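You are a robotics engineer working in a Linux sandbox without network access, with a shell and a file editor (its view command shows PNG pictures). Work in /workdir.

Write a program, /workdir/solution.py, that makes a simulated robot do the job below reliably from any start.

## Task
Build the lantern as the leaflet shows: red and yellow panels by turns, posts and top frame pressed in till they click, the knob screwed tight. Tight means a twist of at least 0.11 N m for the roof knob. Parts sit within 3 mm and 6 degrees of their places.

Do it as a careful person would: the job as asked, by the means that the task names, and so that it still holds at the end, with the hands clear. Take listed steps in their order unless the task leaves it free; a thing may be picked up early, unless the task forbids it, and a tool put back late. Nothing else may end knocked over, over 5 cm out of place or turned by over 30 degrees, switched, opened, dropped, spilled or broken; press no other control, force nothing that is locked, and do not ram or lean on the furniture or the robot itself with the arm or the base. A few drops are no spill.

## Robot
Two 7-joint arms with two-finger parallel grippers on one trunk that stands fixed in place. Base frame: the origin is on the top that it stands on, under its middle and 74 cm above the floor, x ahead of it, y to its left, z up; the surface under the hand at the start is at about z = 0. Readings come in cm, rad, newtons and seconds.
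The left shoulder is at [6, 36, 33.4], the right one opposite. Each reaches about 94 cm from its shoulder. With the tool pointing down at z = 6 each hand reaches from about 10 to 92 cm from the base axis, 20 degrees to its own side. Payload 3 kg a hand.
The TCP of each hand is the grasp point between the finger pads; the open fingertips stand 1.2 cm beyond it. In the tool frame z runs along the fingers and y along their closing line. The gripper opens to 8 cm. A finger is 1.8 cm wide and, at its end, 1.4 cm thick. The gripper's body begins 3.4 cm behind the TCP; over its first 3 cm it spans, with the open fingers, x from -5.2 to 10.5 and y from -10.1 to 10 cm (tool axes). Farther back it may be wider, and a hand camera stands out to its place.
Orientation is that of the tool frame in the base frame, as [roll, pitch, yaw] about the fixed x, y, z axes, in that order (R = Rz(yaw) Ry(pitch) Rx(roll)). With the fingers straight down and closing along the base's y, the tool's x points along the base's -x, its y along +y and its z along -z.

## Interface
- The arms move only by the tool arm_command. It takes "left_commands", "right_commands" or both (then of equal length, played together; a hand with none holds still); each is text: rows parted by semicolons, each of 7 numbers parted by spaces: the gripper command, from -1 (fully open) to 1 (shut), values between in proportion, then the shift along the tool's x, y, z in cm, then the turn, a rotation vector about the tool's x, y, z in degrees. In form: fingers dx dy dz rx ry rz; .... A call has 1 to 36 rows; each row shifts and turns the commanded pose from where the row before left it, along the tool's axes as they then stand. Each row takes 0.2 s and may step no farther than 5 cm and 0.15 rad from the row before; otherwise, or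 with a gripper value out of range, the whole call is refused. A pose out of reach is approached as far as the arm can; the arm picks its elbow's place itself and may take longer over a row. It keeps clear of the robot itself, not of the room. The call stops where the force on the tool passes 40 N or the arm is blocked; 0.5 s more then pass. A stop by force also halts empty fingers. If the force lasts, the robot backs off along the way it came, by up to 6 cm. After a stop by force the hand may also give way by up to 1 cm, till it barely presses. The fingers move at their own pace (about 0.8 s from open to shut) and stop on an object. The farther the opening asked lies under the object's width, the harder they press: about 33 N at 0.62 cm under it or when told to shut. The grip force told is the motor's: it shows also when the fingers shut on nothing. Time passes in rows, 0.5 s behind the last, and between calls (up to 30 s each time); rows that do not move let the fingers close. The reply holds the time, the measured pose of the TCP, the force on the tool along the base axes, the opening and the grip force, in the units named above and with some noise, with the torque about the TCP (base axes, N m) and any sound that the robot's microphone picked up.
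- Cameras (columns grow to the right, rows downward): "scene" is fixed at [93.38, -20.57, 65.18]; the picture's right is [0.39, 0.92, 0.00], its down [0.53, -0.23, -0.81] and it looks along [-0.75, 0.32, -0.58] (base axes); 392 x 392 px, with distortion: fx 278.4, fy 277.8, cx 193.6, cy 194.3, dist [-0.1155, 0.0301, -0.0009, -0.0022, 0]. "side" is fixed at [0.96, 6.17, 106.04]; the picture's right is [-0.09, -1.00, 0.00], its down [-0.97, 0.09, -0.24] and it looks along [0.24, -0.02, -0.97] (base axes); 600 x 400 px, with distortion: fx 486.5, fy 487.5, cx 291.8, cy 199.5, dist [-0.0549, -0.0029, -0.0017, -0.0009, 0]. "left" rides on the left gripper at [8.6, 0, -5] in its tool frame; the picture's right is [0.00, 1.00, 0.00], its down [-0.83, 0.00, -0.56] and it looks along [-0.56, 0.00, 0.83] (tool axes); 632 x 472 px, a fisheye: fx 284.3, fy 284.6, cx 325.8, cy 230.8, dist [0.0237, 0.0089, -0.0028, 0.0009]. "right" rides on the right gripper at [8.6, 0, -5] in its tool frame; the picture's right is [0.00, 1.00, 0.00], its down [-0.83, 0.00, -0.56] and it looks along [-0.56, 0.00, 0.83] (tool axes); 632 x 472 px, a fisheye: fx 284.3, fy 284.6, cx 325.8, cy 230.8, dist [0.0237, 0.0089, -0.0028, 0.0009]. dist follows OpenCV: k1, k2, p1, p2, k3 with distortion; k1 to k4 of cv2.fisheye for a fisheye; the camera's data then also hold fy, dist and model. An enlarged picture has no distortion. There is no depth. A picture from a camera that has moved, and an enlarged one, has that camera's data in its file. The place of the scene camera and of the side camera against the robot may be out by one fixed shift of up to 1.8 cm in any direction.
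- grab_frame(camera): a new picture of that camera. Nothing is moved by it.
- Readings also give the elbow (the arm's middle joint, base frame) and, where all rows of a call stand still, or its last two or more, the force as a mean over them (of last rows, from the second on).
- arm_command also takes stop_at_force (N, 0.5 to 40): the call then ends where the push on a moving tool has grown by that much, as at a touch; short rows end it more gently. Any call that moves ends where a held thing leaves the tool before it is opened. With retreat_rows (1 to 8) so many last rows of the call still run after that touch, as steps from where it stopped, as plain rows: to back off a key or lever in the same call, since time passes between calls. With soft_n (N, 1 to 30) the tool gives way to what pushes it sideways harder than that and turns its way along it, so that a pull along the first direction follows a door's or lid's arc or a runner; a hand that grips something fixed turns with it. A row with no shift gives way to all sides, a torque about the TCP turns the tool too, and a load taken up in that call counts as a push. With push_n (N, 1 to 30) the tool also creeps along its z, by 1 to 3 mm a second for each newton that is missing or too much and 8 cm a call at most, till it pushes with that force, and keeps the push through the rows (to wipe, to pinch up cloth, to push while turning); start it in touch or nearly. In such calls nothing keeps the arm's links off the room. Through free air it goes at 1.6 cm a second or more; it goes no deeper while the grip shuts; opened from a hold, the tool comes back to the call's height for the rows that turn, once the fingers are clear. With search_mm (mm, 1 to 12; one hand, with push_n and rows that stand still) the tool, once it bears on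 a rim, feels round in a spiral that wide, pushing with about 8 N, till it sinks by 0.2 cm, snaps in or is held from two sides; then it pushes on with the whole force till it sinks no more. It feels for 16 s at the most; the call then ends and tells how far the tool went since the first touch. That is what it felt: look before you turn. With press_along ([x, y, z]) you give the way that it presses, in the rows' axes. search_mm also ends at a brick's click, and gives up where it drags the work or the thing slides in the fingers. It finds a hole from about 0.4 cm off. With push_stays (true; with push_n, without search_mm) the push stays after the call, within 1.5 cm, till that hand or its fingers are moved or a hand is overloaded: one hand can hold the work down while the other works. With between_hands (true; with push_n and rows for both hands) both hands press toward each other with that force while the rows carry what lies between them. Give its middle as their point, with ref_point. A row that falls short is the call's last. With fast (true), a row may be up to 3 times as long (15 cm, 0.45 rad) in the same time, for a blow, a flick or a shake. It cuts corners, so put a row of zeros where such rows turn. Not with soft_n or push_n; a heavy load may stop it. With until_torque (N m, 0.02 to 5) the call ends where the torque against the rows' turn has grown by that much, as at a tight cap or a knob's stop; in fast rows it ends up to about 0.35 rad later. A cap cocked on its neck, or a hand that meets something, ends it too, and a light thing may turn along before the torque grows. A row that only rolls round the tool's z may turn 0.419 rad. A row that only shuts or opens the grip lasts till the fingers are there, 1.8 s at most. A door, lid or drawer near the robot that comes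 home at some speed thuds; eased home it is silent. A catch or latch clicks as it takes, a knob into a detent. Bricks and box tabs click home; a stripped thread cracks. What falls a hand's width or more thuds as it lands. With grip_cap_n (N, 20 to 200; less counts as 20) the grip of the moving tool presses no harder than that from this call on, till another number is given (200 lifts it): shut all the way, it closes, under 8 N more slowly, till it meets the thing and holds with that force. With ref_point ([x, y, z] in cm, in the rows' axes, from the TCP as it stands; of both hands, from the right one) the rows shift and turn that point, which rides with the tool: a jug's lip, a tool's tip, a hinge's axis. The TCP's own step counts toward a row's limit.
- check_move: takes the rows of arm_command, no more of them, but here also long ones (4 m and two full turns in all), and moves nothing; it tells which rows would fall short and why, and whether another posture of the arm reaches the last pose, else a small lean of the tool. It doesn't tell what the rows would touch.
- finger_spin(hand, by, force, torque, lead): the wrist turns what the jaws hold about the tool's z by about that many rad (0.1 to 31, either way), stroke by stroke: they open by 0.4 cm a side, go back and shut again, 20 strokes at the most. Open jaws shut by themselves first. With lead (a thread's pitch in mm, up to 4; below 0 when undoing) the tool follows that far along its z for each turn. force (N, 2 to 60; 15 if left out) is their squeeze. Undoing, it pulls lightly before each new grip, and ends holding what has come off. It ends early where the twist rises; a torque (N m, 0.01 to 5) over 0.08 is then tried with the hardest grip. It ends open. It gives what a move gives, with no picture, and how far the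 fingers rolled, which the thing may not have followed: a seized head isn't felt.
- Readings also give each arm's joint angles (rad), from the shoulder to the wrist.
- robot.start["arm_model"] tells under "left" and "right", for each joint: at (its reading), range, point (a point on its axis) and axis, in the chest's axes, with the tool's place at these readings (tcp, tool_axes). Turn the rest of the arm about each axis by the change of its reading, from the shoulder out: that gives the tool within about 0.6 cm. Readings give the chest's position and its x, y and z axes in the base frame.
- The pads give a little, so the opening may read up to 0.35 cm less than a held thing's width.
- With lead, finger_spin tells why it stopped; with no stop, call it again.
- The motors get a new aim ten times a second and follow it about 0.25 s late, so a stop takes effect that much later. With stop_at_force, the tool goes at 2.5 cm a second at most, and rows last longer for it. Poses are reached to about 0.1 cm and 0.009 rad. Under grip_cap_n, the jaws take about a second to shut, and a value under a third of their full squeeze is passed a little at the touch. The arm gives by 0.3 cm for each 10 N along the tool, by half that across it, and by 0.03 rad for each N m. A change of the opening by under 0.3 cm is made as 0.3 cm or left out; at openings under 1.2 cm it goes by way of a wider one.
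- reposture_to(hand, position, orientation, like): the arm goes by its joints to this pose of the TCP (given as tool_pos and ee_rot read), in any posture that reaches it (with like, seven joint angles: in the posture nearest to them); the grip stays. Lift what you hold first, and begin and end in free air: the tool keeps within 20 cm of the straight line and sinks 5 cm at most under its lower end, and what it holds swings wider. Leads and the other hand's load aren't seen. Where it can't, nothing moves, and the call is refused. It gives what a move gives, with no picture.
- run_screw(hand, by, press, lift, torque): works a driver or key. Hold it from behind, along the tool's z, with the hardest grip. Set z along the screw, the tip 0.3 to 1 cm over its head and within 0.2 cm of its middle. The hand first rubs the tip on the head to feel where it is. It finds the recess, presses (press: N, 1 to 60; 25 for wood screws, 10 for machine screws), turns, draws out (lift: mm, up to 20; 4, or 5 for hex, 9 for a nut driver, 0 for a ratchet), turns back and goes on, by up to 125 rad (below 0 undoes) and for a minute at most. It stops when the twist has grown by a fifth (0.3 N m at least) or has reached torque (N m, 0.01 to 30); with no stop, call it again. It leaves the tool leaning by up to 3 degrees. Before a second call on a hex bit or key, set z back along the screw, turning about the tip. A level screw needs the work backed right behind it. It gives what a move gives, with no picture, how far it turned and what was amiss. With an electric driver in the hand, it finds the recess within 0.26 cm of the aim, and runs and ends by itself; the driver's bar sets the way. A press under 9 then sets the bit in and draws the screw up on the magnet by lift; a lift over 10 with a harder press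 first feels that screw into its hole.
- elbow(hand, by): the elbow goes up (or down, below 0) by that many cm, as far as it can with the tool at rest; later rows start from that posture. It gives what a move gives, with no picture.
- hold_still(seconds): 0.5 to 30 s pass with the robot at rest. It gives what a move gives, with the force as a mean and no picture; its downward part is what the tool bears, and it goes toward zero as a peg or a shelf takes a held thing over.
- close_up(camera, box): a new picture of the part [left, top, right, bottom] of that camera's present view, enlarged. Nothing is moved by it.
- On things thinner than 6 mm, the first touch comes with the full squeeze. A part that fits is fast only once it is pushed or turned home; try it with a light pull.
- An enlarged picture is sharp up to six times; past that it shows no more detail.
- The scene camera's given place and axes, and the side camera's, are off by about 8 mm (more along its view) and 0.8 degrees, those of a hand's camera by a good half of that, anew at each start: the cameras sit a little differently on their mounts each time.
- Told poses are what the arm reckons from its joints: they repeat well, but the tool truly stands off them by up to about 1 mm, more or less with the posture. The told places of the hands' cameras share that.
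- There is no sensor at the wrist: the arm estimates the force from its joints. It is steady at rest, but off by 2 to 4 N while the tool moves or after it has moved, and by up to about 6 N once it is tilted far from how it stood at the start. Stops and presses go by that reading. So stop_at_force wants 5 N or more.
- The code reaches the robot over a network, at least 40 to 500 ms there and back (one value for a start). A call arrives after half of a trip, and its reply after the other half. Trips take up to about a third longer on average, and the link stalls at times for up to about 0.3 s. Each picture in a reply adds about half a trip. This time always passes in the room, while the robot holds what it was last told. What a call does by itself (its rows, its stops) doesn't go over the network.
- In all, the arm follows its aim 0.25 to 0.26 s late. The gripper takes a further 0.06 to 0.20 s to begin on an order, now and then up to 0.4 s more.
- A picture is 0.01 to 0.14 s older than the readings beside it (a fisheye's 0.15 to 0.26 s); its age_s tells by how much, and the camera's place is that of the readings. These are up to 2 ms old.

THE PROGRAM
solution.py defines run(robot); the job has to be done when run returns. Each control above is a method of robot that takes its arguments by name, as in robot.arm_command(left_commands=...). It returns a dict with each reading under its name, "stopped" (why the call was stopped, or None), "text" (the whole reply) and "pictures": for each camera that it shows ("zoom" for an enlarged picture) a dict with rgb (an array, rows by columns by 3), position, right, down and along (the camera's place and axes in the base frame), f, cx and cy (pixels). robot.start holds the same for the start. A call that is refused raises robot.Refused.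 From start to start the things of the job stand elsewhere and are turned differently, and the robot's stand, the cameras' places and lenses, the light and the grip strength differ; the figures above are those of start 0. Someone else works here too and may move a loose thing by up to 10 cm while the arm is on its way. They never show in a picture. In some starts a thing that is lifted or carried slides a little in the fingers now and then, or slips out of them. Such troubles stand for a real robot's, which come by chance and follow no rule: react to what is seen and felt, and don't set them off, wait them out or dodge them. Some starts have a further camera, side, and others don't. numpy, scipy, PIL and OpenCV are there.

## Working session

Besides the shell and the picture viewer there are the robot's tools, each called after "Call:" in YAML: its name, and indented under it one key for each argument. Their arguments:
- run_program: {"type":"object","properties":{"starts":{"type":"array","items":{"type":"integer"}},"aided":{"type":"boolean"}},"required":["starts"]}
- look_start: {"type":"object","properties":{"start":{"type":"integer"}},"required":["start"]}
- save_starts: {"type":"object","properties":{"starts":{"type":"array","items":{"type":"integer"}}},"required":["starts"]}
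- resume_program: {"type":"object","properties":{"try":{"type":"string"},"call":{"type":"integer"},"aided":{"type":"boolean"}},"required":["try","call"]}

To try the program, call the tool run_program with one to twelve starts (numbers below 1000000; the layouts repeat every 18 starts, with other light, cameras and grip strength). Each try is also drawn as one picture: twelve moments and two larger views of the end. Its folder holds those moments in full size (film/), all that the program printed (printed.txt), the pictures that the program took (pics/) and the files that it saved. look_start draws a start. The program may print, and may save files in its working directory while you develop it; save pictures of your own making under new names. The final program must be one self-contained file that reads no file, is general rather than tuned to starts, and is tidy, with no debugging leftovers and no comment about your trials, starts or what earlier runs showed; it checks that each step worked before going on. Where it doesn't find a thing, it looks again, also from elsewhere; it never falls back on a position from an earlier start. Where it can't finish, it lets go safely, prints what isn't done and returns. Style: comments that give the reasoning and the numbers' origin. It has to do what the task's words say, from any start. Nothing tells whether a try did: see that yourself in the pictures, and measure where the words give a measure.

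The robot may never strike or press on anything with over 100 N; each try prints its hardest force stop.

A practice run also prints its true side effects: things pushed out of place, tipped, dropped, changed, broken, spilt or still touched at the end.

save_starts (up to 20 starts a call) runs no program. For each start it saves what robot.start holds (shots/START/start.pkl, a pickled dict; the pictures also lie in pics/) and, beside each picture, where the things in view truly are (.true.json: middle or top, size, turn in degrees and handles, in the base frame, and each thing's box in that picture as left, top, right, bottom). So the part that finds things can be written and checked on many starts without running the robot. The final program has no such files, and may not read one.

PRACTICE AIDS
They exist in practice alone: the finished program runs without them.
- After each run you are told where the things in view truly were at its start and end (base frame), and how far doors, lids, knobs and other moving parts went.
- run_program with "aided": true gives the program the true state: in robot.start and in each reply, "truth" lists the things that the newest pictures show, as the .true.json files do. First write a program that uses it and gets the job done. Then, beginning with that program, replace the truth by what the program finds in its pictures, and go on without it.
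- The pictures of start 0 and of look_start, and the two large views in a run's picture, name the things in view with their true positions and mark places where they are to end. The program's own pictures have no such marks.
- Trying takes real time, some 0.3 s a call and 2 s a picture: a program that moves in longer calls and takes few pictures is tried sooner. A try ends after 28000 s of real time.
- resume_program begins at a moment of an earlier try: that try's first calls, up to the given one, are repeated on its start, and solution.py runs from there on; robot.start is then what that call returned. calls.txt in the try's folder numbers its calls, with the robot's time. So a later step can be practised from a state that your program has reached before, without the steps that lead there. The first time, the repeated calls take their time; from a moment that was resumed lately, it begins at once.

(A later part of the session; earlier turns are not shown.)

```bash
cd /workdir && cat src/3_kinds.py
```

```text
# ------------------------------------------------------------------------------------------------
# The things on the table. All sizes were measured in enlarged pictures. Each thing's frame has its
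# origin in the middle of its foot, z up, and x through a corner or along the width.
# ------------------------------------------------------------------------------------------------

def band(radius, low, high, eye, contrast):
    """The two borders of a painted band round a cylinder, on the side that faces the eye."""
    facing = circle(1, 0, 24) @ unit(eye * [1, 1, 0]) > 0.4
    return joined([chosen(ring(radius, height, contrast, 24)._replace(across=np.tile(way * UP, (24, 1))), facing)
                   for height, way in ((low, -1), (high, 1))])


def discs(radii, height, size):
    """Rings of spheres that fill a flat round body."""
    return np.vstack([balls(circle(r, height, max(1, int(4.5 * r / size))), size) for r in radii])


def column(radius, low, high):
    return balls(lattice([0], [0], np.linspace(low, high, 2 + int((high - low) / radius))), radius)


def rectangle(half_x, half_y, height, count):
    run = np.linspace(-1, 1, count)
    return np.vstack([lattice(run * half_x, [-half_y, half_y], [height]),
                      lattice([-half_x, half_x], run * half_y, [height])])


def lying(axis_height, slope=0.0):
    """The rest pose of a round part on its side, its foot's middle at the given height."""
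    return shift(0, 0, axis_height) @ turn("y", 90 + slope)


def upside_down(height):
    return shift(0, 0, height) @ turn("y", 180)


STANDING = np.eye(4)
ALL_ROUND = tuple(range(0, 360, 15))

# A place to take a part: a frame on it with y along the closing line, the part's width there, the
# turns of that frame about the part's axis that are as good, and how much the grip is disliked.
Grip = namedtuple("Grip", "frame width spins cost")

# How a part goes home: how far it sinks from the first touch, the height above its seat from which
# it is aimed, the push (N), and whether it clicks.
Fitting = namedtuple("Fitting", "depth hover force clicks")


def grips(heights, width, spins=ALL_ROUND, cost=0.0):
    """The first height is the best. Higher ones hold less deep, but keep the hand farther from what is below."""
    return [Grip(shift(0, 0, height), width, spins, cost + np.clip(2 * (height - heights[0]), 0, 3)
                 + 0.3 * max(0, heights[0] - height)) for height in heights]


class Kind:
    """marks: (colour, +1 or -1, points) where a colour should or should not show.
    colours: all that it shows, so that no other thing is found in it.
    rests: the poses in which it can lie on a flat top. period: its symmetry about z (0: round).
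    twins: turns that leave its colours where they are, so that only its edges tell them apart.
    spare_grips: further places to take it once it has fallen."""
    colours = ("red", "brown", "gold", "amber", "straw")
    rests, twins, spare_grips = (STANDING,), (), []
    period = 0
    signed = True       # whether its edges have a known bright side

    @property
    def middle(self):
        return self.spheres[:, :3].mean(0)

    @property
    def small(self):
        """Small parts may land in any of several ways."""
        return len(self.rests) > 1

    def centred(self, rest):
        """The rest pose with the part's middle over the origin."""
        return shift(*-apply(rest, self.middle[None])[0, :2]) @ rest

    def outline(self, eye):
        """The edges that show from the eye, all in the kind's own frame."""
        raise NotImplementedError

    def facing(self, poses, eyes):
        """How well it shows from the eye: 1, or down to 0 for a flat thing that is seen edge-on."""
        return 1.0


class Tray(Kind):
    name, period = "tray", 180
    half, floor = (14.0, 14.25), 0.6
    marks = [("blue", 1, np.vstack([rectangle(13.5, 13.75, 0.9, 7), rectangle(11.5, 11.75, 0.6, 4)])),
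             ("blue", -1, rectangle(14.7, 14.95, 0.9, 7))]
    spheres = balls(rectangle(13.8, 14.05, 1.15, 41), 0.4)


class Leaflet(Kind):
    """The board leans back at 57 degrees. Its frame lies under its top edge, x toward its back."""
    name, period = "leaflet", 360
    board = shift(-17.2) @ turn("y", -57)
    marks = [("pale", 1, apply(board, np.vstack([lattice([0.8, 30.7], np.linspace(-20, 20, 7), [0]),
                                                 lattice(np.linspace(3, 28, 5), [-20.3, 20.3], [0])]))),
             ("pale", -1, apply(board, np.vstack([lattice([-1.2], np.linspace(-20, 20, 9), [0]),
                                                  lattice([1, 4, 7], [-23, 23], [0])])))]
    spheres = balls(np.vstack([apply(board, lattice(np.linspace(1, 30.5, 15), np.linspace(-20, 20, 19), [-0.8])),
                               lattice(np.arange(-15, 2, 2.2), np.linspace(-20, 20, 19), [-1.0])]), 1.5)


class Base(Kind):
    name, period, colours = "base", 60, ("brown", "amber")
    top = 2.4
    marks = [("brown", 1, np.vstack([circle(3.8, 2.4, 6), circle(7.2, 2.2, 6), circle(6.2, 2.2, 6, 30)])),
             ("brown", -1, np.vstack([circle(9.6, 0.6, 6), circle(8.4, 0.6, 6, 30)])),
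             ("blue", -1, circle(3.2, 2.4, 6, 30))]
    spheres = discs([3.5, 5.4, 7.0], 1.2, 1.15)
    # The dark insides of the holes and slots begin below the 0.15 cm chamfers.
    openings = sixfold(moved_edges(shift(6), ring(0.41, 2.25, OFF_DARK, 12)),
                       *(moved_edges(turn("z", 30), line([5.196 + 0.18 * side, -1.9, 2.25],
                                                         [5.196 + 0.18 * side, 1.9, 2.25],
                                                         [side, 0, 0], OFF_DARK, 7)) for side in (-1, 1)))

    def outline(self, eye):
        return joined([self.openings, silhouette([(8.5, 0), (8.5, 1.1), (7.85, 1.11), (7.85, 2.3)], eye, OFF_WARM,
                                                 hexagon=True)])


class Holder(Kind):
    name, rests, twins = "candle holder", (STANDING, lying(2.25)), (upside_down(2.8),)
    marks = [("gold", 1, np.vstack([circle(1.9, 2.5, 8), circle(1.9, 0.3, 8)])),
             ("gold", -1, np.vstack([circle(3.4, 1.4, 10)]))]
    spheres = np.vstack([discs([1.55], z, 0.7) for z in (0.7, 1.4, 2.1)])
    # The fingertips have to stay above the base, so the low grips serve only to move or turn it.
    grips = grips([2.6, 1.4, 0.4], 4.5) + grips([3.0], 4.5, cost=2.2)
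    fitting = Fitting(1.2, 3.5, 10, False)

    def outline(self, eye):
        outside = silhouette([(2.15, 0), (2.25, 0.1), (2.25, 2.8)], eye, OFF_GOLD)
        return joined([outside, ring(1.89, 2.7, OFF_DARK, 30)]) if eye[2] > 4 else outside


class Candle(Kind):
    name, rests, signed = "candle", (STANDING, lying(1.8)), False
    # The body hardly differs from the table in colour, so the small flame has to give it away.
    marks = [("amber", 1, lattice([0], [0], [5.5, 5.9])),
             ("amber", -1, np.vstack([circle(1.4, 5.0, 8), circle(1.2, 1.0, 4)]))]
    spheres = np.vstack([discs([1.1], z, 0.7) for z in (0.7, 1.8, 3.0, 4.1)] + [column(0.45, 5.2, 6.6)])
    grips, spare_grips = grips([4.05, 4.6], 3.6), grips([2.5, 1.0], 3.6, cost=1.0)
    fitting = Fitting(2.5, 5.5, 12, False)

    def outline(self, eye):
        return silhouette([(1.7, 0), (1.8, 0.1), (1.8, 5.0)], eye, (-0.4, 0.2, 1.2))


class Post(Kind):
    name, rests, twins = "post", (STANDING, lying(0.6)), (upside_down(12.4),)
    marks = [("red", 1, lattice([0], [0], np.linspace(2.6, 9.6, 8))),
             ("red", -1, np.vstack([circle(1.3, z, 4) for z in (3, 6, 9)])),
             ("red", -1, lattice([0], [0], [0.3, 11.9]))]
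    spheres = np.vstack([column(0.6, 1.8, 10.6), column(0.4, 0.4, 1.0), column(0.3, 11.4, 11.8)])
    grips, spare_grips = grips([9.4, 10.0, 10.6], 1.2), grips([7.5, 5.0, 2.2], 1.2, cost=2.0)
    fitting = Fitting(1.2, 4.2, 22, True)   # it snaps at 13 to 15 N

    def outline(self, eye):
        whole = silhouette([(0.6, 1.2), (0.6, 11.2), (0.3, 11.21), (0.3, 11.85), (0.15, 12.1)], eye, OFF_RED)
        return joined([whole._replace(contrast=np.where(whole.points[:, 2:] > 11.205, OFF_GOLD, OFF_RED)),
                       band(0.62, 1.75, 2.1, eye, ONTO_RED), band(0.62, 10.25, 10.6, eye, ONTO_RED)])


class Panel(Kind):
    period = 180
    rests, twins = (STANDING, lying(0.15) @ turn("z", 90), lying(2.2)), (upside_down(12.1),)
    spheres = balls(lattice(np.linspace(-1.85, 1.85, 6), [0], np.linspace(0.35, 10.65, 15)), 0.35)
    # Only a grip on its faces fits between the posts. It is aimed from above their tops.
    spare_grips = grips([6.5, 4.0, 1.5], 0.3, (0, 180), 2.0) + grips([8.3, 7.0, 5.5, 4.0, 2.5, 1.0], 4.4, (90, 270), 3.0)
    grips = grips([8.9, 9.6, 10.3], 0.3, (0, 180)) + grips([9.6, 10.3, 11.0], 4.4, (90, 270), 2.0)
    fitting = Fitting(1.2, 15.0, 12, False)

    def __init__(self, name, colour):
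        self.name = name
        self.marks = [(colour, 1, lattice([-1.4, 1.4], [0], np.linspace(2.2, 9.9, 6))),
                      (colour, -1, np.vstack([lattice([-2.6, 2.6], [0], [3, 6, 9]),
                                              lattice([-1, 1], [0], [0.6, 11.5])]))]

    def facing(self, poses, eyes):
        sight = unit(eyes - poses[..., :3, 3] - 5.5 * poses[..., :3, 2])
        return np.clip((np.abs((sight * poses[..., :3, 1]).sum(-1)) - 0.1) / 0.25, 0, 1)

    def outline(self, eye):
        if abs(eye[1]) > 1.5:
            # The painted field in its dark rim shows the same whatever stands behind the panel.
            # The rim is wider at the foot, which tells the two ends apart.
            y, onto_rim = 0.15 * np.sign(eye[1]), (-0.8, -0.2, 0.0)
            return joined([line([x, y, 1.8], [x, y, 10.4], [x, 0, 0], onto_rim, 20) for x in (-1.94, 1.94)]
                          + [line([-1.6, y, 1.45], [1.6, y, 1.45], -UP, onto_rim, 10),
                             line([-1.6, y, 10.72], [1.6, y, 10.72], UP, onto_rim, 10),
                             line([-1.8, y * np.sign(eye[2]), 0], [1.8, y * np.sign(eye[2]), 0], -UP, OFF_DARK_RIM, 14)])
        # Held by its faces, it shows its own hand's camera only the near side of its rim.
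        x = 2.2 * np.sign(eye[0])
        return joined([line([x, y, 0.3], [x, y, 10.7], [0, y, 0], OFF_DARK_RIM, 18) for y in (-0.15, 0.15)]
                      + [line([x, -0.05, 0], [x, 0.05, 0], -UP, OFF_DARK_RIM, 10)])


class Slot(Kind):
    """An empty place in the panels' rack, in the frame of a panel that stands in it."""
    name = "slot"
    spheres = balls(lattice(range(-2, 3), [0], [1]), 0.7)

    def outline(self, eye):
        return joined([line([-2.1, y, 1.6], [2.1, y, 1.6], [0, y, 0], OFF_DARK, 10) for y in (-0.2, 0.2)]
                      + [line([x, -0.1, 1.6], [x, 0.1, 1.6], [x, 0, 0], OFF_DARK, 4) for x in (-2.3, 2.3)]
                      + [line([x, -0.4, 1.6], [x, 0.4, 1.6], [-x, 0, 0], OFF_DARK, 4) for x in (-2.6, 2.6)])


class Frame(Kind):
    name, period, colours = "top frame", 60, ("brown", "gold", "amber")
    marks = [("brown", 1, np.vstack([circle(6.9, 0.8, 6), circle(5.5, 0.8, 6, 30)])),
             ("brown", -1, np.vstack([circle(8.6, 0.6, 6), circle(7.6, 0.6, 6, 30)])),
             ("brown", -1, circle(3.1, 0.7, 6, 30))]
    spheres = np.vstack([balls(sixfold(*(line([r, 0, 0.6], [r * 0.58, r * 0.72, 0.6], UP, UP, 6) for r in (5.7, 6.9)),
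                                       line([1.6, 0, 0.6], [4.8, 0, 0.6], UP, UP, 4)).points, 0.6),
                         column(1.1, 1.1, 2.2), column(0.3, 3.4, 6.5)])
    grips, fitting = grips([3.7], 2.2), Fitting(1.0, 3.0, 35, True)
    holes = sixfold(moved_edges(shift(6), ring(0.35, 1.2, OFF_DARK, 12)))

    def outline(self, eye):
        return joined([self.holes, silhouette([(7.6, 0), (7.6, 1.2)], eye, OFF_WARM, hexagon=True),
                       silhouette([(0.3, 3.6), (0.3, 6.8)], eye, OFF_GOLD)])


class Roof(Kind):
    name = "roof"
    marks = [("red", 1, np.vstack([circle(7.4, 0.6, 10), circle(4.0, 1.5, 6)])),
             ("red", -1, circle(9.6, 0.3, 12))]
    spheres = np.vstack([discs([r], z, size) for r, z, size in
                         ((8.0, 0.3, 0.5), (7.0, 0.2, 0.6), (5.8, 0.3, 0.7), (4.4, 0.6, 0.9), (2.6, 1.0, 1.3),
                          (0.8, 2.6, 0.7), (0.8, 3.9, 0.7))])
    grips, fitting = grips([4.6], 3.0), Fitting(3.0, 7.5, 15, False)

    def outline(self, eye):
        return joined([silhouette([(8.6, 0), (8.6, 0.35)], eye, OFF_WARM), ring(0.35, 4.6, OFF_DARK, 16),
                       silhouette([(1.5, 3.2), (1.5, 4.6)], eye, (0.3, -1.0, 0.6))])      # gold on red


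class Knob(Kind):
    name, rests = "knob", (STANDING, lying(1.28))
    profile = [(0.86, 0), (1.28, 0.3), (1.28, 1.6), (0.5, 2.33), (0.75, 2.75), (0.63, 3.23), (0.02, 3.8)]
    marks = [("gold", 1, np.vstack([circle(0.9, 0.5, 4), circle(0.9, 1.4, 4, 45), lattice([0], [0], [2.4, 2.8, 3.2])])),
             ("gold", -1, np.vstack([circle(2.1, 1.0, 6), circle(1.4, 3.0, 6), lattice([0], [0], [-0.8, 4.4])]))]
    spheres = np.vstack([discs([0.68], z, 0.6) for z in (0.6, 1.3)] + [column(0.7, 2.4, 3.0)])
    # A lying knob can also be taken from foot to tip, where its sides can't be reached.
    grips = grips([1.45, 1.9], 2.55) + [Grip(shift(0, 0, 1.9) @ turn("y", -90) @ turn("z", yaw), 3.8, (0,), 3.0)
                                        for yaw in (-90, 90)]
    fitting = Fitting(0.36, 2.5, 6, False)

    def outline(self, eye):
        return silhouette(self.profile, eye, OFF_GOLD)


TRAY, LEAFLET, BASE, HOLDER, CANDLE, POST = Tray(), Leaflet(), Base(), Holder(), Candle(), Post()
RED, YELLOW = Panel("red panel", "red"), Panel("yellow panel", "straw")
SLOT, FRAME, ROOF, KNOB = Slot(), Frame(), Roof(), Knob()

# The parts in the leaflet's order, with their seats on the base. A slot's y points inward, and the
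# knob's seat is where its thread starts.
HOLES = [turn("z", 60 * k) @ shift(6, 0, 1.2) for k in range(6)]
SLOTS = [turn("z", 30 + 60 * k) @ shift(5.196, 0, 1.2) @ turn("z", 90) for k in range(6)]
STEPS = [(HOLDER, [shift(0, 0, 1.2)]), (CANDLE, [shift(0, 0, 1.5)]), (POST, HOLES), (RED, SLOTS[0::2]),
         (YELLOW, SLOTS[1::2]), (FRAME, [shift(0, 0, 12.4)]), (ROOF, [shift(0, 0, 13.6)]),
         (KNOB, [shift(0, 0, 18.81)])]


class Upper(Kind):
    """A part whose foot is hidden up to some height."""

    def __init__(self, kind, height):
        self.kind, self.height, self.name, self.signed = kind, height, kind.name, kind.signed

    def outline(self, eye):
        whole = self.kind.outline(eye)
        return chosen(whole, whole.points[:, 2] >= self.height)


class Lantern(Kind):
    """The lantern as far as it is built; its parts are (kind, seat) pairs, the base first."""
    name, period = "lantern", 60

    def __init__(self, parts=((BASE, STANDING),)):
        self.parts = parts
        self.spheres = np.vstack([moved_balls(seat, kind.spheres) for kind, seat in parts])
        # Seen from above, the highest of the wide parts hides all under it.
        top, seat = [part for part in parts if part[0] in (BASE, FRAME, ROOF)][-1]
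        self.marks = [(colour, sign, apply(seat, points)) for colour, sign, points in top.marks]
        self.shown = [(top, seat)]
        if top is BASE:
            # Against the red panels, only the posts' tops stand out.
            post = Upper(POST, 9.0) if parts[-1][0] in (RED, YELLOW) else POST
            self.shown += [(post, seat) for kind, seat in parts if kind is POST]

    def has(self, kind, seat):
        return any(other is kind and length(place[:3, 3] - seat[:3, 3]) < 1 for other, place in self.parts)

    def without(self, seat):
        return Lantern([part for part in self.parts if length(part[1][:3, 3] - seat[:3, 3]) > 1])

    def outline(self, eye):
        return joined([moved_edges(seat, kind.outline(apply(inverse(seat), eye[None])[0]))
                       for kind, seat in self.shown])


class Flank(Lantern):
    """What shows of the finished lantern from the side, and has no play."""

    def __init__(self, parts):
        super().__init__(parts)
        self.shown = [part for part in parts if part[0] in (BASE, POST)]


def lean_shown(view, panel, blockers):
    """How far a panel in the finished lantern leans inward, or None if the picture doesn't tell.

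    Posts and frame crowd its edges, so all leans are tried for the one that puts the long sides
    of its painted field on the plainest step from bright to dark."""
    leans, slides, heights = np.arange(-6, 6.1, 0.25), np.arange(-0.21, 0.22, 0.03), np.linspace(1.8, 10.4, 30)
    poses = np.array([[panel @ shift(slide) @ turn("x", -lean) for slide in slides] for lean in leans])

    def sides(outside):
        return apply(poses, lattice([-1.94 - outside, 1.94 + outside], [-0.15], heights))

    def red(outside):
        return sample(view.rgb, view.project(sides(outside)).reshape(-1, 60, 2))[..., 0].reshape(*poses.shape[:2], 60)

    field, rim = np.minimum(red(-0.16), red(-0.08)), np.maximum(red(0.08), red(0.16))
    seen = np.array([view.sees(points, blockers) & view.inside(view.project(points))
                     for points in sides(0.08)[:, len(slides) // 2]])
    scores = (np.clip((field - rim) / np.median(field), 0, 0.5) * seen[:, None]).sum(2).max(1)
    best = np.argmax(scores)
    note("   scan", leans[best], scores[best], scores[np.abs(leans - leans[best]) >= 2].max() / scores[best], seen[best].sum(), "TRUE", true_lean(view, panel))  #DEV
    plain = scores[best] > 7 and scores[np.abs(leans - leans[best]) >= 2].max() < 0.87 * scores[best]
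    return leans[best] if plain else None
```

```bash
cd /workdir && sed -n 272,292p src/7_job.py; cat dev/sl.sh; cat /tmp/b3.py; cat src/0_dev.txt
```

```text
    def sight_seated(self, arm, thing):
        """The pose of a part that has been let go in its seat, or None if it isn't there."""
        kind, sunk = thing.kind, thing.kind.fitting.depth * (thing.pose[2, 3] < BASE.top)
        sigma = np.r_[0.1, 0.05, 0.1, np.radians([3, 0.3, 0.5])] if kind.period else spread(0.12, 0.25, 1, 1)
        pose, fit = self.measure(Upper(kind, sunk), thing.pose, [self.zoom(arm, thing.spheres)], sigma, thing)
        return pose if fit.share > CONFIRMED and length(pose[:3, 3] - thing.pose[:3, 3]) < 0.6 else None

    def sight_flank(self, arm):
        """Measures the finished lantern from the side, and returns the picture."""
        lantern = self.table.lantern
        arm.rest()
        view = self.zoom(arm, np.vstack([moved_balls(pose, kind.spheres) for kind, pose in lantern.pieces if kind is POST]), 1.5)
        pose, fit = self.measure(Flank(lantern.kind.parts), lantern.pose, [view], spread(0.3, 0.08, 0.2, 3), None)
        if fit.share < CONFIRMED:
            lantern.known = False
            raise Setback("the lantern can't be made out")
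        lantern.pose = pose
        return view

    def sight_leans(self):
for d in "$@"; do echo "== $d"; grep -E "@\*|  scan |FIRST|first\?|LEANING|NUDGE|pushed [0-9]|twisted|REPOST|LOOSE|SETBACK|   !" $d/log.txt | sed -E 's/ (None|\[[^]]*\]) F (None|\[[^]]*\]) w [^ ]+//' | cut -c1-200; cat $d/printed.txt | tail -8; done

def _end_state(robot):
    b = _restore(robot); t = b.table
    for k in t.of(KNOB): t.things.remove(k)
    t.lantern.kind = Lantern((*t.lantern.kind.parts, (KNOB, shift(0, 0, 18.2))))
    t.racks = balls(np.vstack([*apply(np.array(t.stands[POST]), UP[None]), *apply(np.array(t.stands[RED]), SLOT.spheres[:, :3])]), 0.7)
    b.planner.busy = set()
    for a in b.arms: a.fingers = -1.0
    _LAST["on"] = True
    return b

def run(robot):
    b = _end_state(robot)
    print("left", b.straighten())
    b.finish()
    for _ in range(4): robot.hold_still(seconds=30)
    note("LEANING after 2 min", b.eyes.sight_leans())
    b.finish()

import pickle as _pickle, time as _time
_LOG = open("log.txt", "w"); _T0 = _time.time(); _N = [0]; _FITS = []
np.set_printoptions(precision=3, suppress=True, linewidth=200)
def note(*a):
    print("%4.0f" % (_time.time() - _T0), *[round(float(v), 3) if isinstance(v, (float, np.floating)) else v for v in a], file=_LOG, flush=True)
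def describe(p):
    t = angle_between(p[:3, 2], UP)
    if t > 80 and p[2, 2] < 0.1 and abs(np.linalg.det(p[:3, :3])) > 0:
        return "(%.2f %.2f %.2f t%.1f h%.0f y%.0f)" % (*p[:3, 3], 180 - t, heading(-p[:3, 2]), heading(np.cross(p[:3, 1], UP)))
    return "(%.2f %.2f %.2f T%.1f y%.1f)" % (*p[:3, 3], t, heading(p[:3, 0]))
def overlay(kind, prior, pose, fit, views, sigma, spheres, tag=""):
    _N[0] += 1
    note("  fit#%d" % _N[0], kind.name, tag, describe(pose), "step", fit.step[:3].round(2), np.degrees(fit.step[3:6]).round(1), "share %.2f n%d" % (fit.share, fit.count), "dbt", fit.doubt[:3].round(2))
    ims = []
    for v in views:
        im = v.picture["rgb"].copy()
        e = kind.outline(apply(inverse(pose), v.eye[None])[0]); P = apply(pose, e.points)
        for p, h in zip(v.project(P), hidden(v.eye, P, np.vstack([spheres, v.blockers]))):
            if abs(p).max() < 3000: cv2.circle(im, tuple(int(a) for a in p * 16), 14, (255, 0, 255) if h else (0, 255, 0), -1, cv2.LINE_AA, 4)
        ims.append(im)
    cv2.imwrite("fit%03d.jpg" % _N[0], np.hstack(ims)[..., ::-1], [cv2.IMWRITE_JPEG_QUALITY, 85])
    _FITS.append(dict(n=_N[0], kind=kind.name, tag=tag, prior=prior, pose=pose, sigma=sigma, spheres=spheres.astype(np.float32),
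                      parts=[(k.name, s) for k, s in getattr(kind, "parts", [])],
                      views=[dict(number=v.number, pose=v.pose, told=v.told, blockers=v.blockers.astype(np.float32), truth=v.truth, tool=v.tool, meta={k: x for k, x in v.picture.items() if k != "rgb"}) for v in views]))
    _pickle.dump(_FITS[-1], open("fit%03d.pkl" % _N[0], "wb"))
    t = views[-1].truth
    if t and tag == "" and kind.name == "lantern": note("      lean", [(o["name"][:4], o["tilt"]) for o in t if "panel" in o["name"] and length(np.array(o["centre"][:2]) - pose[:2, 3]) < 7], [(o["centre"], o["yaw"]) for o in t if "base" in o["name"]])
    if t and kind.name != "lantern":
        m = apply(pose, np.array([[0, 0, {"post": 6.05, "candle": 3.5, "candle holder": 1.4, "base": 1.2, "roof": 2.3, "knob": 1.9, "top frame": 3.4}.get(kind.name, 5.5)]]))[0]
        b = min(t, key=lambda o: length(np.array(o["centre"]) - m))
        note("      truth", b["name"], "err", (m - b["centre"]).round(2), "tilt", b["tilt"], "yaw", b["yaw"])
def checkpoint(b):
    t = b.table
    _pickle.dump(dict(things=[(x.kind.name, x.pose.tolist(), bool(x.known), x.set_down) for x in t.things], parts=[(k.name, p.tolist()) for k, p in t.lantern.kind.parts],
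                      stands={k.name: np.array(v).tolist() for k, v in t.stands.items()}, arms=[(a.mount.tolist(), a.table.tolist(), a.fingers, a in b.planner.busy) for a in b.arms],
                      readings={k: np.array(v).tolist() for k, v in b.link.readings.items() if k.startswith(("left_", "right_", "clock"))}, count=b.link.count), open("cp%04d.pkl" % b.link.count, "wb"))

_LAST = {}
def watch(control, arguments, reply):
    t = reply.get("truth") or []
    if not t or control in ("check_move",): return
    for o in t:
        if "base" in o["name"]: _LAST["base"] = o
    if "base" not in _LAST: return
    c, n = np.array(_LAST["base"]["centre"][:2]), ""
    for o in t:
        d = np.array(o["centre"][:2]) - c
        if "panel" in o["name"] and "tray" not in o["name"] and length(d) < 6.2 and o["centre"][2] < 6.9:
            k = int(round((heading(np.r_[d, 0]) - _LAST["base"]["yaw"] - 30) / 60)) % 6; n += str(k)
            _LAST[k] = "%+d" % (o["tilt"] * (1 if length(d) > 5.2 else -1)) if o["tilt"] else " 0"
    state = " ".join(_LAST.get(k, " ?") for k in range(6))
    h = "left" if "left_commands" in arguments else "right" if "right_commands" in arguments else _LAST.get("h", "left"); _LAST["h"] = h
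    if state != _LAST.get("state") or _LAST.get("on") and control not in ("grab_frame", "close_up"):
        note("      @" + ("*" if state != _LAST.get("state") else ""), control[:4], "%.1f" % reply["clock"] if "clock" in reply else "", reply.get(h + "_tool_pos"), "F", reply.get(h + "_contact_force"), "w", reply.get(h + "_gripper_width"),
             "P[%s] seen %s B%s y%d t%d" % (state, "".join(sorted(n)), _LAST["base"]["centre"][:2], _LAST["base"]["yaw"], _LAST["base"]["tilt"]))
    _LAST["state"] = state

def true_lean(view, panel):
    for o in view.truth or []:
        d = np.array(o["centre"][:2]) - panel[:2, 3]
        if "panel" in o["name"] and "tray" not in o["name"] and length(d) < 1.5: return "%+d" % (o["tilt"] * np.sign(d @ panel[:2, 1]))
```

```bash
cd /workdir && bash dev/sl.sh runs/052_start153 | cut -c1-230 | head -120
```

```text
== runs/052_start153
   5 FIRST 3.9 0 left (39.83 11.67 17.36 t18.0 h7 y-173)
   8       @* arm_ 1690.9 P[+5 +5  ?  ? -5  ?] seen 014 B[27.6, 5.9] y-88 t0
  10       @* clos  P[+5 +5  0  ? -5  ?] seen 0124 B[27.6, 5.9] y-88 t0
  11    scan 0.25 19.774 0.511 60 TRUE +0
  13 FIRST 3.8 0 left (29.94 19.13 16.96 t28.6 h27 y-94)
  17       @* clos  P[+5 +5  0 -5 -5 -5] seen 012345 B[27.6, 5.9] y-88 t0
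  17    scan 4.75 15.355 0.673 37 TRUE +5
  20 FIRST 3.2 0 left (17.06 -2.45 17.28 t18.0 h-123 y57)
  26    scan 4.5 9.179 0.664 39 TRUE +5
  29 twisted [-0.428 -0.604  1.421  2.334  0.347  1.061  1.721]
  32 FIRST 3.0 0 left (29.72 -7.29 17.29 t18.0 h-63 y117)
  38    scan 4.5 17.676 0.766 38 TRUE +5
  41 FIRST 3.1 0 left (40.16 1.11 17.28 t18.0 h-4 y176)
  44    scan -4.75 19.899 0.605 60 TRUE -5
  47 FIRST 3.0 0 left (38.11 14.44 17.30 t18.0 h57 y-123)
  52    scan -4.75 28.833 0.416 60 TRUE -5
  52 LEANING {0: 0.25, 1: 4.75, 2: 4.5, 3: 4.5, 4: -4.75, 5: -4.75}
  65  first? 6.2 right (19.87 10.94 8.42 t55.0 h78 y96) right hand would fall short: row 8, 9, 10 (row 8: the arm would meet the other arm; short by 14.9 cm and 0.0 rad; another posture of the arm rea
  65 FIRST 9.1 1 left (20.12 12.14 7.66 t68.8 h76 y83)
  71    ! 1004 arm_command ['left hand out of reach, approached as far as the arm can: row 1 (row 1: joint 4 at its end (1 is at the should']
  74       @* arm_ 1778.7 P[+5 +5  0 -6 -5 -5] seen 01234 B[27.6, 5.9] y-87 t0
  74   pushed 6.5 0 0.051 [ 0.007 -0.056 -0.031 -0.001  0.002  0.003] [-1.7  9.1  0.1]
  76       @* arm_ 1781.6 P[+5 +5  0 -5 -5 -5] seen 01234 B[27.6, 5.9] y-87 t0
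  76    ! 1006 arm_command ['left hand out of reach, approached as far as the arm can: row 1 (row 1: joint 4 at its end (1 is at the should']
  77    ! 1008 arm_command ['left hand out of reach, approached as far as the arm can: row 1 (row 1: joint 4 at its end (1 is at the should']
  84 twisted [-1.019 -0.599  1.009  2.798  1.391  1.85   0.885]
  87  first? 5.1 left (20.84 10.77 5.60 t59.9 h175 y-173) left hand would fall short: row 7, 8, 9 (row 7: joint 4 at its end (1 is at the shoulder); short by 19.9 cm and 0.0 rad; another posture of th
  88 FIRST 5.7 1 left (19.72 1.41 7.27 t46.4 h154 y162)
 101 twisted [-0.323 -0.283  0.97   2.459 -2.473 -0.066 -0.183]
 107 FIRST 2.8 0 left (20.04 0.70 7.71 t57.3 h-83 y-94)
 116       @* arm_ 1838.4 P[+5 +5  0 -5 -5 -6] seen 0145 B[27.6, 5.9] y-87 t0
 117       @* arm_ 1839.3 P[+5 +5  0 -5 -5 -7] seen 0145 B[27.6, 5.9] y-88 t0
 117   pushed 6.5 0 -0.027 [ 0.017 -0.039  0.01   0.002 -0.001  0.001] [-0.3  0.3  1.6]
 118       @* arm_ 1840.3 P[+5 +5  0 -5 -5 +3] seen 0145 B[27.6, 6.0] y-88 t0
 131 FIRST 1.8 0 left (35.53 1.13 7.55 t41.9 h-80 y-74)
 139 FIRST 2.3 0 left (36.16 9.86 8.47 t45.7 h-39 y-19)
 145 FIRST 0.0 0 left (29.33 3.22 37.42 t0.0 h-60 y120)
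 154 FIRST 0.4 0 left (32.50 13.74 37.23 t15.0 h60 y-120)
 162 FIRST 0.6 0 left (18.43 0.68 35.52 t15.0 h-150 y30)
 175 twisted [-0.264 -0.869  1.091  2.365  0.536  1.22   1.019]
 177 FIRST 2.8 0 left (39.39 12.86 17.18 t18.0 h11 y-169)
 180    scan 0.25 24.6 0.62 60 TRUE +0
 182 FIRST 3.8 0 left (29.90 19.09 16.91 t28.6 h27 y-94)
 186    scan 4.75 15.425 0.653 37 TRUE +5
 189 FIRST 3.2 0 left (17.11 -2.47 17.25 t18.0 h-123 y57)
 194    scan 4.75 9.166 0.674 38 TRUE +5
 197 twisted [-0.431 -0.63   1.421  2.33   0.377  1.075  1.698]
 199 FIRST 3.0 0 left (29.72 -7.27 17.31 t18.0 h-63 y117)
 204    scan -3.5 29.487 0.453 60 TRUE -3
 206 FIRST 3.0 0 left (40.15 1.11 17.27 t18.0 h-3 y177)
 211    scan -5.0 19.817 0.635 60 TRUE -5
 214 FIRST 3.0 0 left (38.12 14.45 17.30 t18.0 h57 y-123)
 217    scan -4.75 28.73 0.424 60 TRUE -5
 217 LEANING {0: 0.25, 1: 4.75, 2: 4.75, 3: -3.5, 4: -5.0, 5: -4.75}
 228  first? 6.4 right (19.71 10.90 9.78 t59.9 h74 y91) right hand would fall short: row 7, 8, 9, 10 (row 7: the arm is stretched; short by 1.8 cm and 0.07 rad; no clear posture reaches the last pose 
 231  first? 6.9 right (20.10 11.22 7.96 t48.5 h80 y95) right hand would fall short: row 8, 9, 10 (row 8: the arm would meet the other arm; short by 7.8 cm and 0.0 rad; another posture of the arm reac
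 231 FIRST 8.6 2 left (19.63 11.66 8.48 t69.3 h72 y82)
 236    ! 1136 arm_command ['left hand out of reach, approached as far as the arm can: row 1 (row 1: joint 4 at its end (1 is at the should']
 238       @* arm_ 2005.3 P[+5 +5  0 -7 -5 +3] seen 012345 B[27.6, 5.9] y-88 t0
 238   pushed 7.1 0 -0.004 [ 0.036  0.028 -0.014  0.    -0.001  0.005] [-1.2  9.6 -0.9]
 241       @* arm_ 2008.2 P[+5 +5  0 -5 -5 +3] seen 012345 B[27.6, 5.9] y-87 t0
 248 twisted [ 2.011  0.607 -2.115  2.782  1.262  1.936  0.915]
 251  first? 5.4 left (20.62 10.49 5.39 t58.5 h176 y-170) left hand would fall short: row 7, 8, 9 (row 7: the arm would meet the robot's body; short by 10.4 cm and 0.0 rad; another posture of the arm 
 253  first? 5.8 left (20.03 1.45 7.48 t55.4 h157 y165) left hand would fall short: row 8 (row 8: the arm would meet the robot's body; short by 3.1 cm and 0.0 rad; another posture of the arm reaches t
 254 FIRST 6.2 2 left (21.05 1.15 9.39 t56.7 h157 y175)
 263       @* arm_ 2044.2 P[+5 +5  0 -5 -6 +3] seen 01345 B[27.6, 5.9] y-87 t0
 264       @* arm_ 2045.1 P[+5 +5  0 -5 -6 +4] seen 01345 B[27.6, 5.9] y-87 t0
 264   pushed 6.5 0 0.018 [ 0.019 -0.01  -0.019  0.     0.001  0.004] [-3.8  6.3 -2.5]
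 265       @* arm_ 2046.1 P[+5 +5  0 -5 +3 +4] seen 01345 B[27.6, 5.9] y-87 t0
 275 LOOSE left (13.27 4.47 14.89 t56.8 h157 y175) (19.63 -1.89 22.79 t56.8 h157 y175)
 278 FIRST 1.8 0 left (20.43 -0.68 7.57 t44.8 h-83 y-90)
 291 FIRST 1.8 0 left (28.13 -2.76 7.57 t42.4 h-45 y-49)
 300 FIRST 2.2 0 left (36.21 2.24 8.04 t42.6 h34 y20)
 304 twisted [ 1.283  0.387 -0.834  2.227  0.93   1.332  0.131]
 307 FIRST 0.0 0 left (29.32 3.21 37.43 t0.0 h-60 y120)
 315 FIRST 0.0 0 left (29.76 10.46 50.06 t0.0 h60 y-120)
 324 FIRST 0.6 0 left (18.44 0.69 35.44 t15.0 h-150 y30)
 335 twisted [ 0.182 -0.497  0.77   2.396  0.093  1.086  1.37 ]
 336 FIRST 3.0 0 left (38.79 9.27 19.12 t5.0 h-3 y177)
 342 FIRST 0.0 0 left (29.41 3.29 37.33 t0.0 h-60 y120)
 347 FIRST 0.0 0 left (30.32 9.42 50.33 t0.0 h60 y-120)
 355 FIRST 0.6 0 left (18.45 0.68 35.49 t15.0 h-150 y30)
 366 twisted [ 0.08  -0.555  0.857  2.402  0.166  1.086  1.318]
 368 FIRST 3.1 0 left (36.16 16.40 16.78 t28.6 h-3 y-124)
 373 FIRST 0.0 0 left (29.40 3.31 37.29 t0.0 h-60 y120)
 379 FIRST 0.0 0 left (29.69 9.95 49.10 t0.0 h60 y-120)
 388 FIRST 0.6 0 left (18.41 0.73 35.47 t15.0 h-150 y30)
 399 twisted [ 0.073 -0.56   0.86   2.398  0.182  1.089  1.302]
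 401 FIRST 3.5 0 left (16.34 4.95 18.74 t20.7 h-99 y-6)
 407 FIRST 0.0 0 left (29.40 3.31 37.34 t0.0 h-60 y120)
 414 FIRST 0.0 0 left (30.06 10.52 50.00 t0.0 h60 y-120)
 422 FIRST 0.6 0 left (18.43 0.69 35.46 t15.0 h-150 y30)
 433 twisted [ 0.195 -0.496  0.759  2.4    0.084  1.079  1.382]
 435 FIRST 3.1 0 left (39.90 11.93 17.16 t18.0 h7 y-173)
 439    scan 0.25 20.765 0.518 60 TRUE +0
 441 FIRST 3.8 0 left (29.89 19.10 16.88 t28.6 h27 y-94)
 445    scan 4.75 15.513 0.669 37 TRUE +5
 447 FIRST 3.2 0 left (17.09 -2.47 17.25 t18.0 h-123 y57)
 452    scan -3.0 19.398 0.523 60 TRUE -3
 456 twisted [-0.426 -0.627  1.417  2.33   0.368  1.073  1.707]
 458 FIRST 3.0 0 left (29.69 -7.32 17.30 t18.0 h-63 y117)
 462    scan -3.75 29.535 0.452 60 TRUE -4
 464 FIRST 3.1 0 left (40.18 1.12 17.29 t18.0 h-3 y177)
 467    scan -4.75 19.807 0.614 60 TRUE -5
 470 FIRST 3.0 0 left (38.09 14.44 17.28 t18.0 h57 y-123)
 473    scan -4.75 28.842 0.417 60 TRUE -5
 473 LEANING {0: 0.25, 1: 4.75, 2: -3.0, 3: -3.75, 4: -4.75, 5: -4.75}
 483  first? 6.7 right (20.57 10.81 9.40 t58.8 h80 y100) right hand would fall short: row 7, 8, 9, 10 (row 7: the arm is stretched; short by 1.2 cm and 0.052 rad; no clear posture reaches the last pos
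 486  first? 7.8 right (20.09 11.33 8.06 t51.6 h83 y93) right hand would fall short: row 8, 9, 10 (row 8: the arm would meet the other arm; short by 10.9 cm and 0.0 rad; another posture of the arm rea
 488  first? 14.6 right (28.77 14.33 5.75 t47.8 h116 y-55) right hand would fall short: row 4, 5, 6, 7 (row 4: the arm would meet the other arm; short by 5.9 cm and 0.07 rad; another posture of the ar
 498  first? 4.2 left (17.81 8.26 7.71 t42.4 h-128 y-142) left hand would fall short: row 9, 10, 11 (row 9: the arm would meet the robot's body; short by 2.2 cm and 0.0 rad; another posture of the arm
 502  first? 4.5 right (17.64 2.99 6.32 t49.9 h146 y-37) right hand would fall short: row 5, 6, 7 (row 5: the arm would meet the robot's body; short by 16.9 cm and 0.0 rad; another posture of the arm 
 503 FIRST 5.0 2 left (18.89 9.92 8.29 t42.0 h-137 y-158)
 517 FIRST 2.0 0 left (19.64 -0.32 8.11 t51.4 h-77 y-89)
 531 FIRST 1.9 0 left (35.42 1.34 7.77 t41.6 h-78 y-71)
 539 FIRST 2.2 0 left (36.73 2.95 7.77 t41.9 h40 y27)
 576 FIRST 3.9 0 left (39.66 12.18 17.31 t18.0 h9 y-171)
 581    scan 0.0 21.387 0.528 60 TRUE +0
 583 FIRST 3.8 0 left (29.94 19.09 16.92 t28.6 h27 y-94)
```

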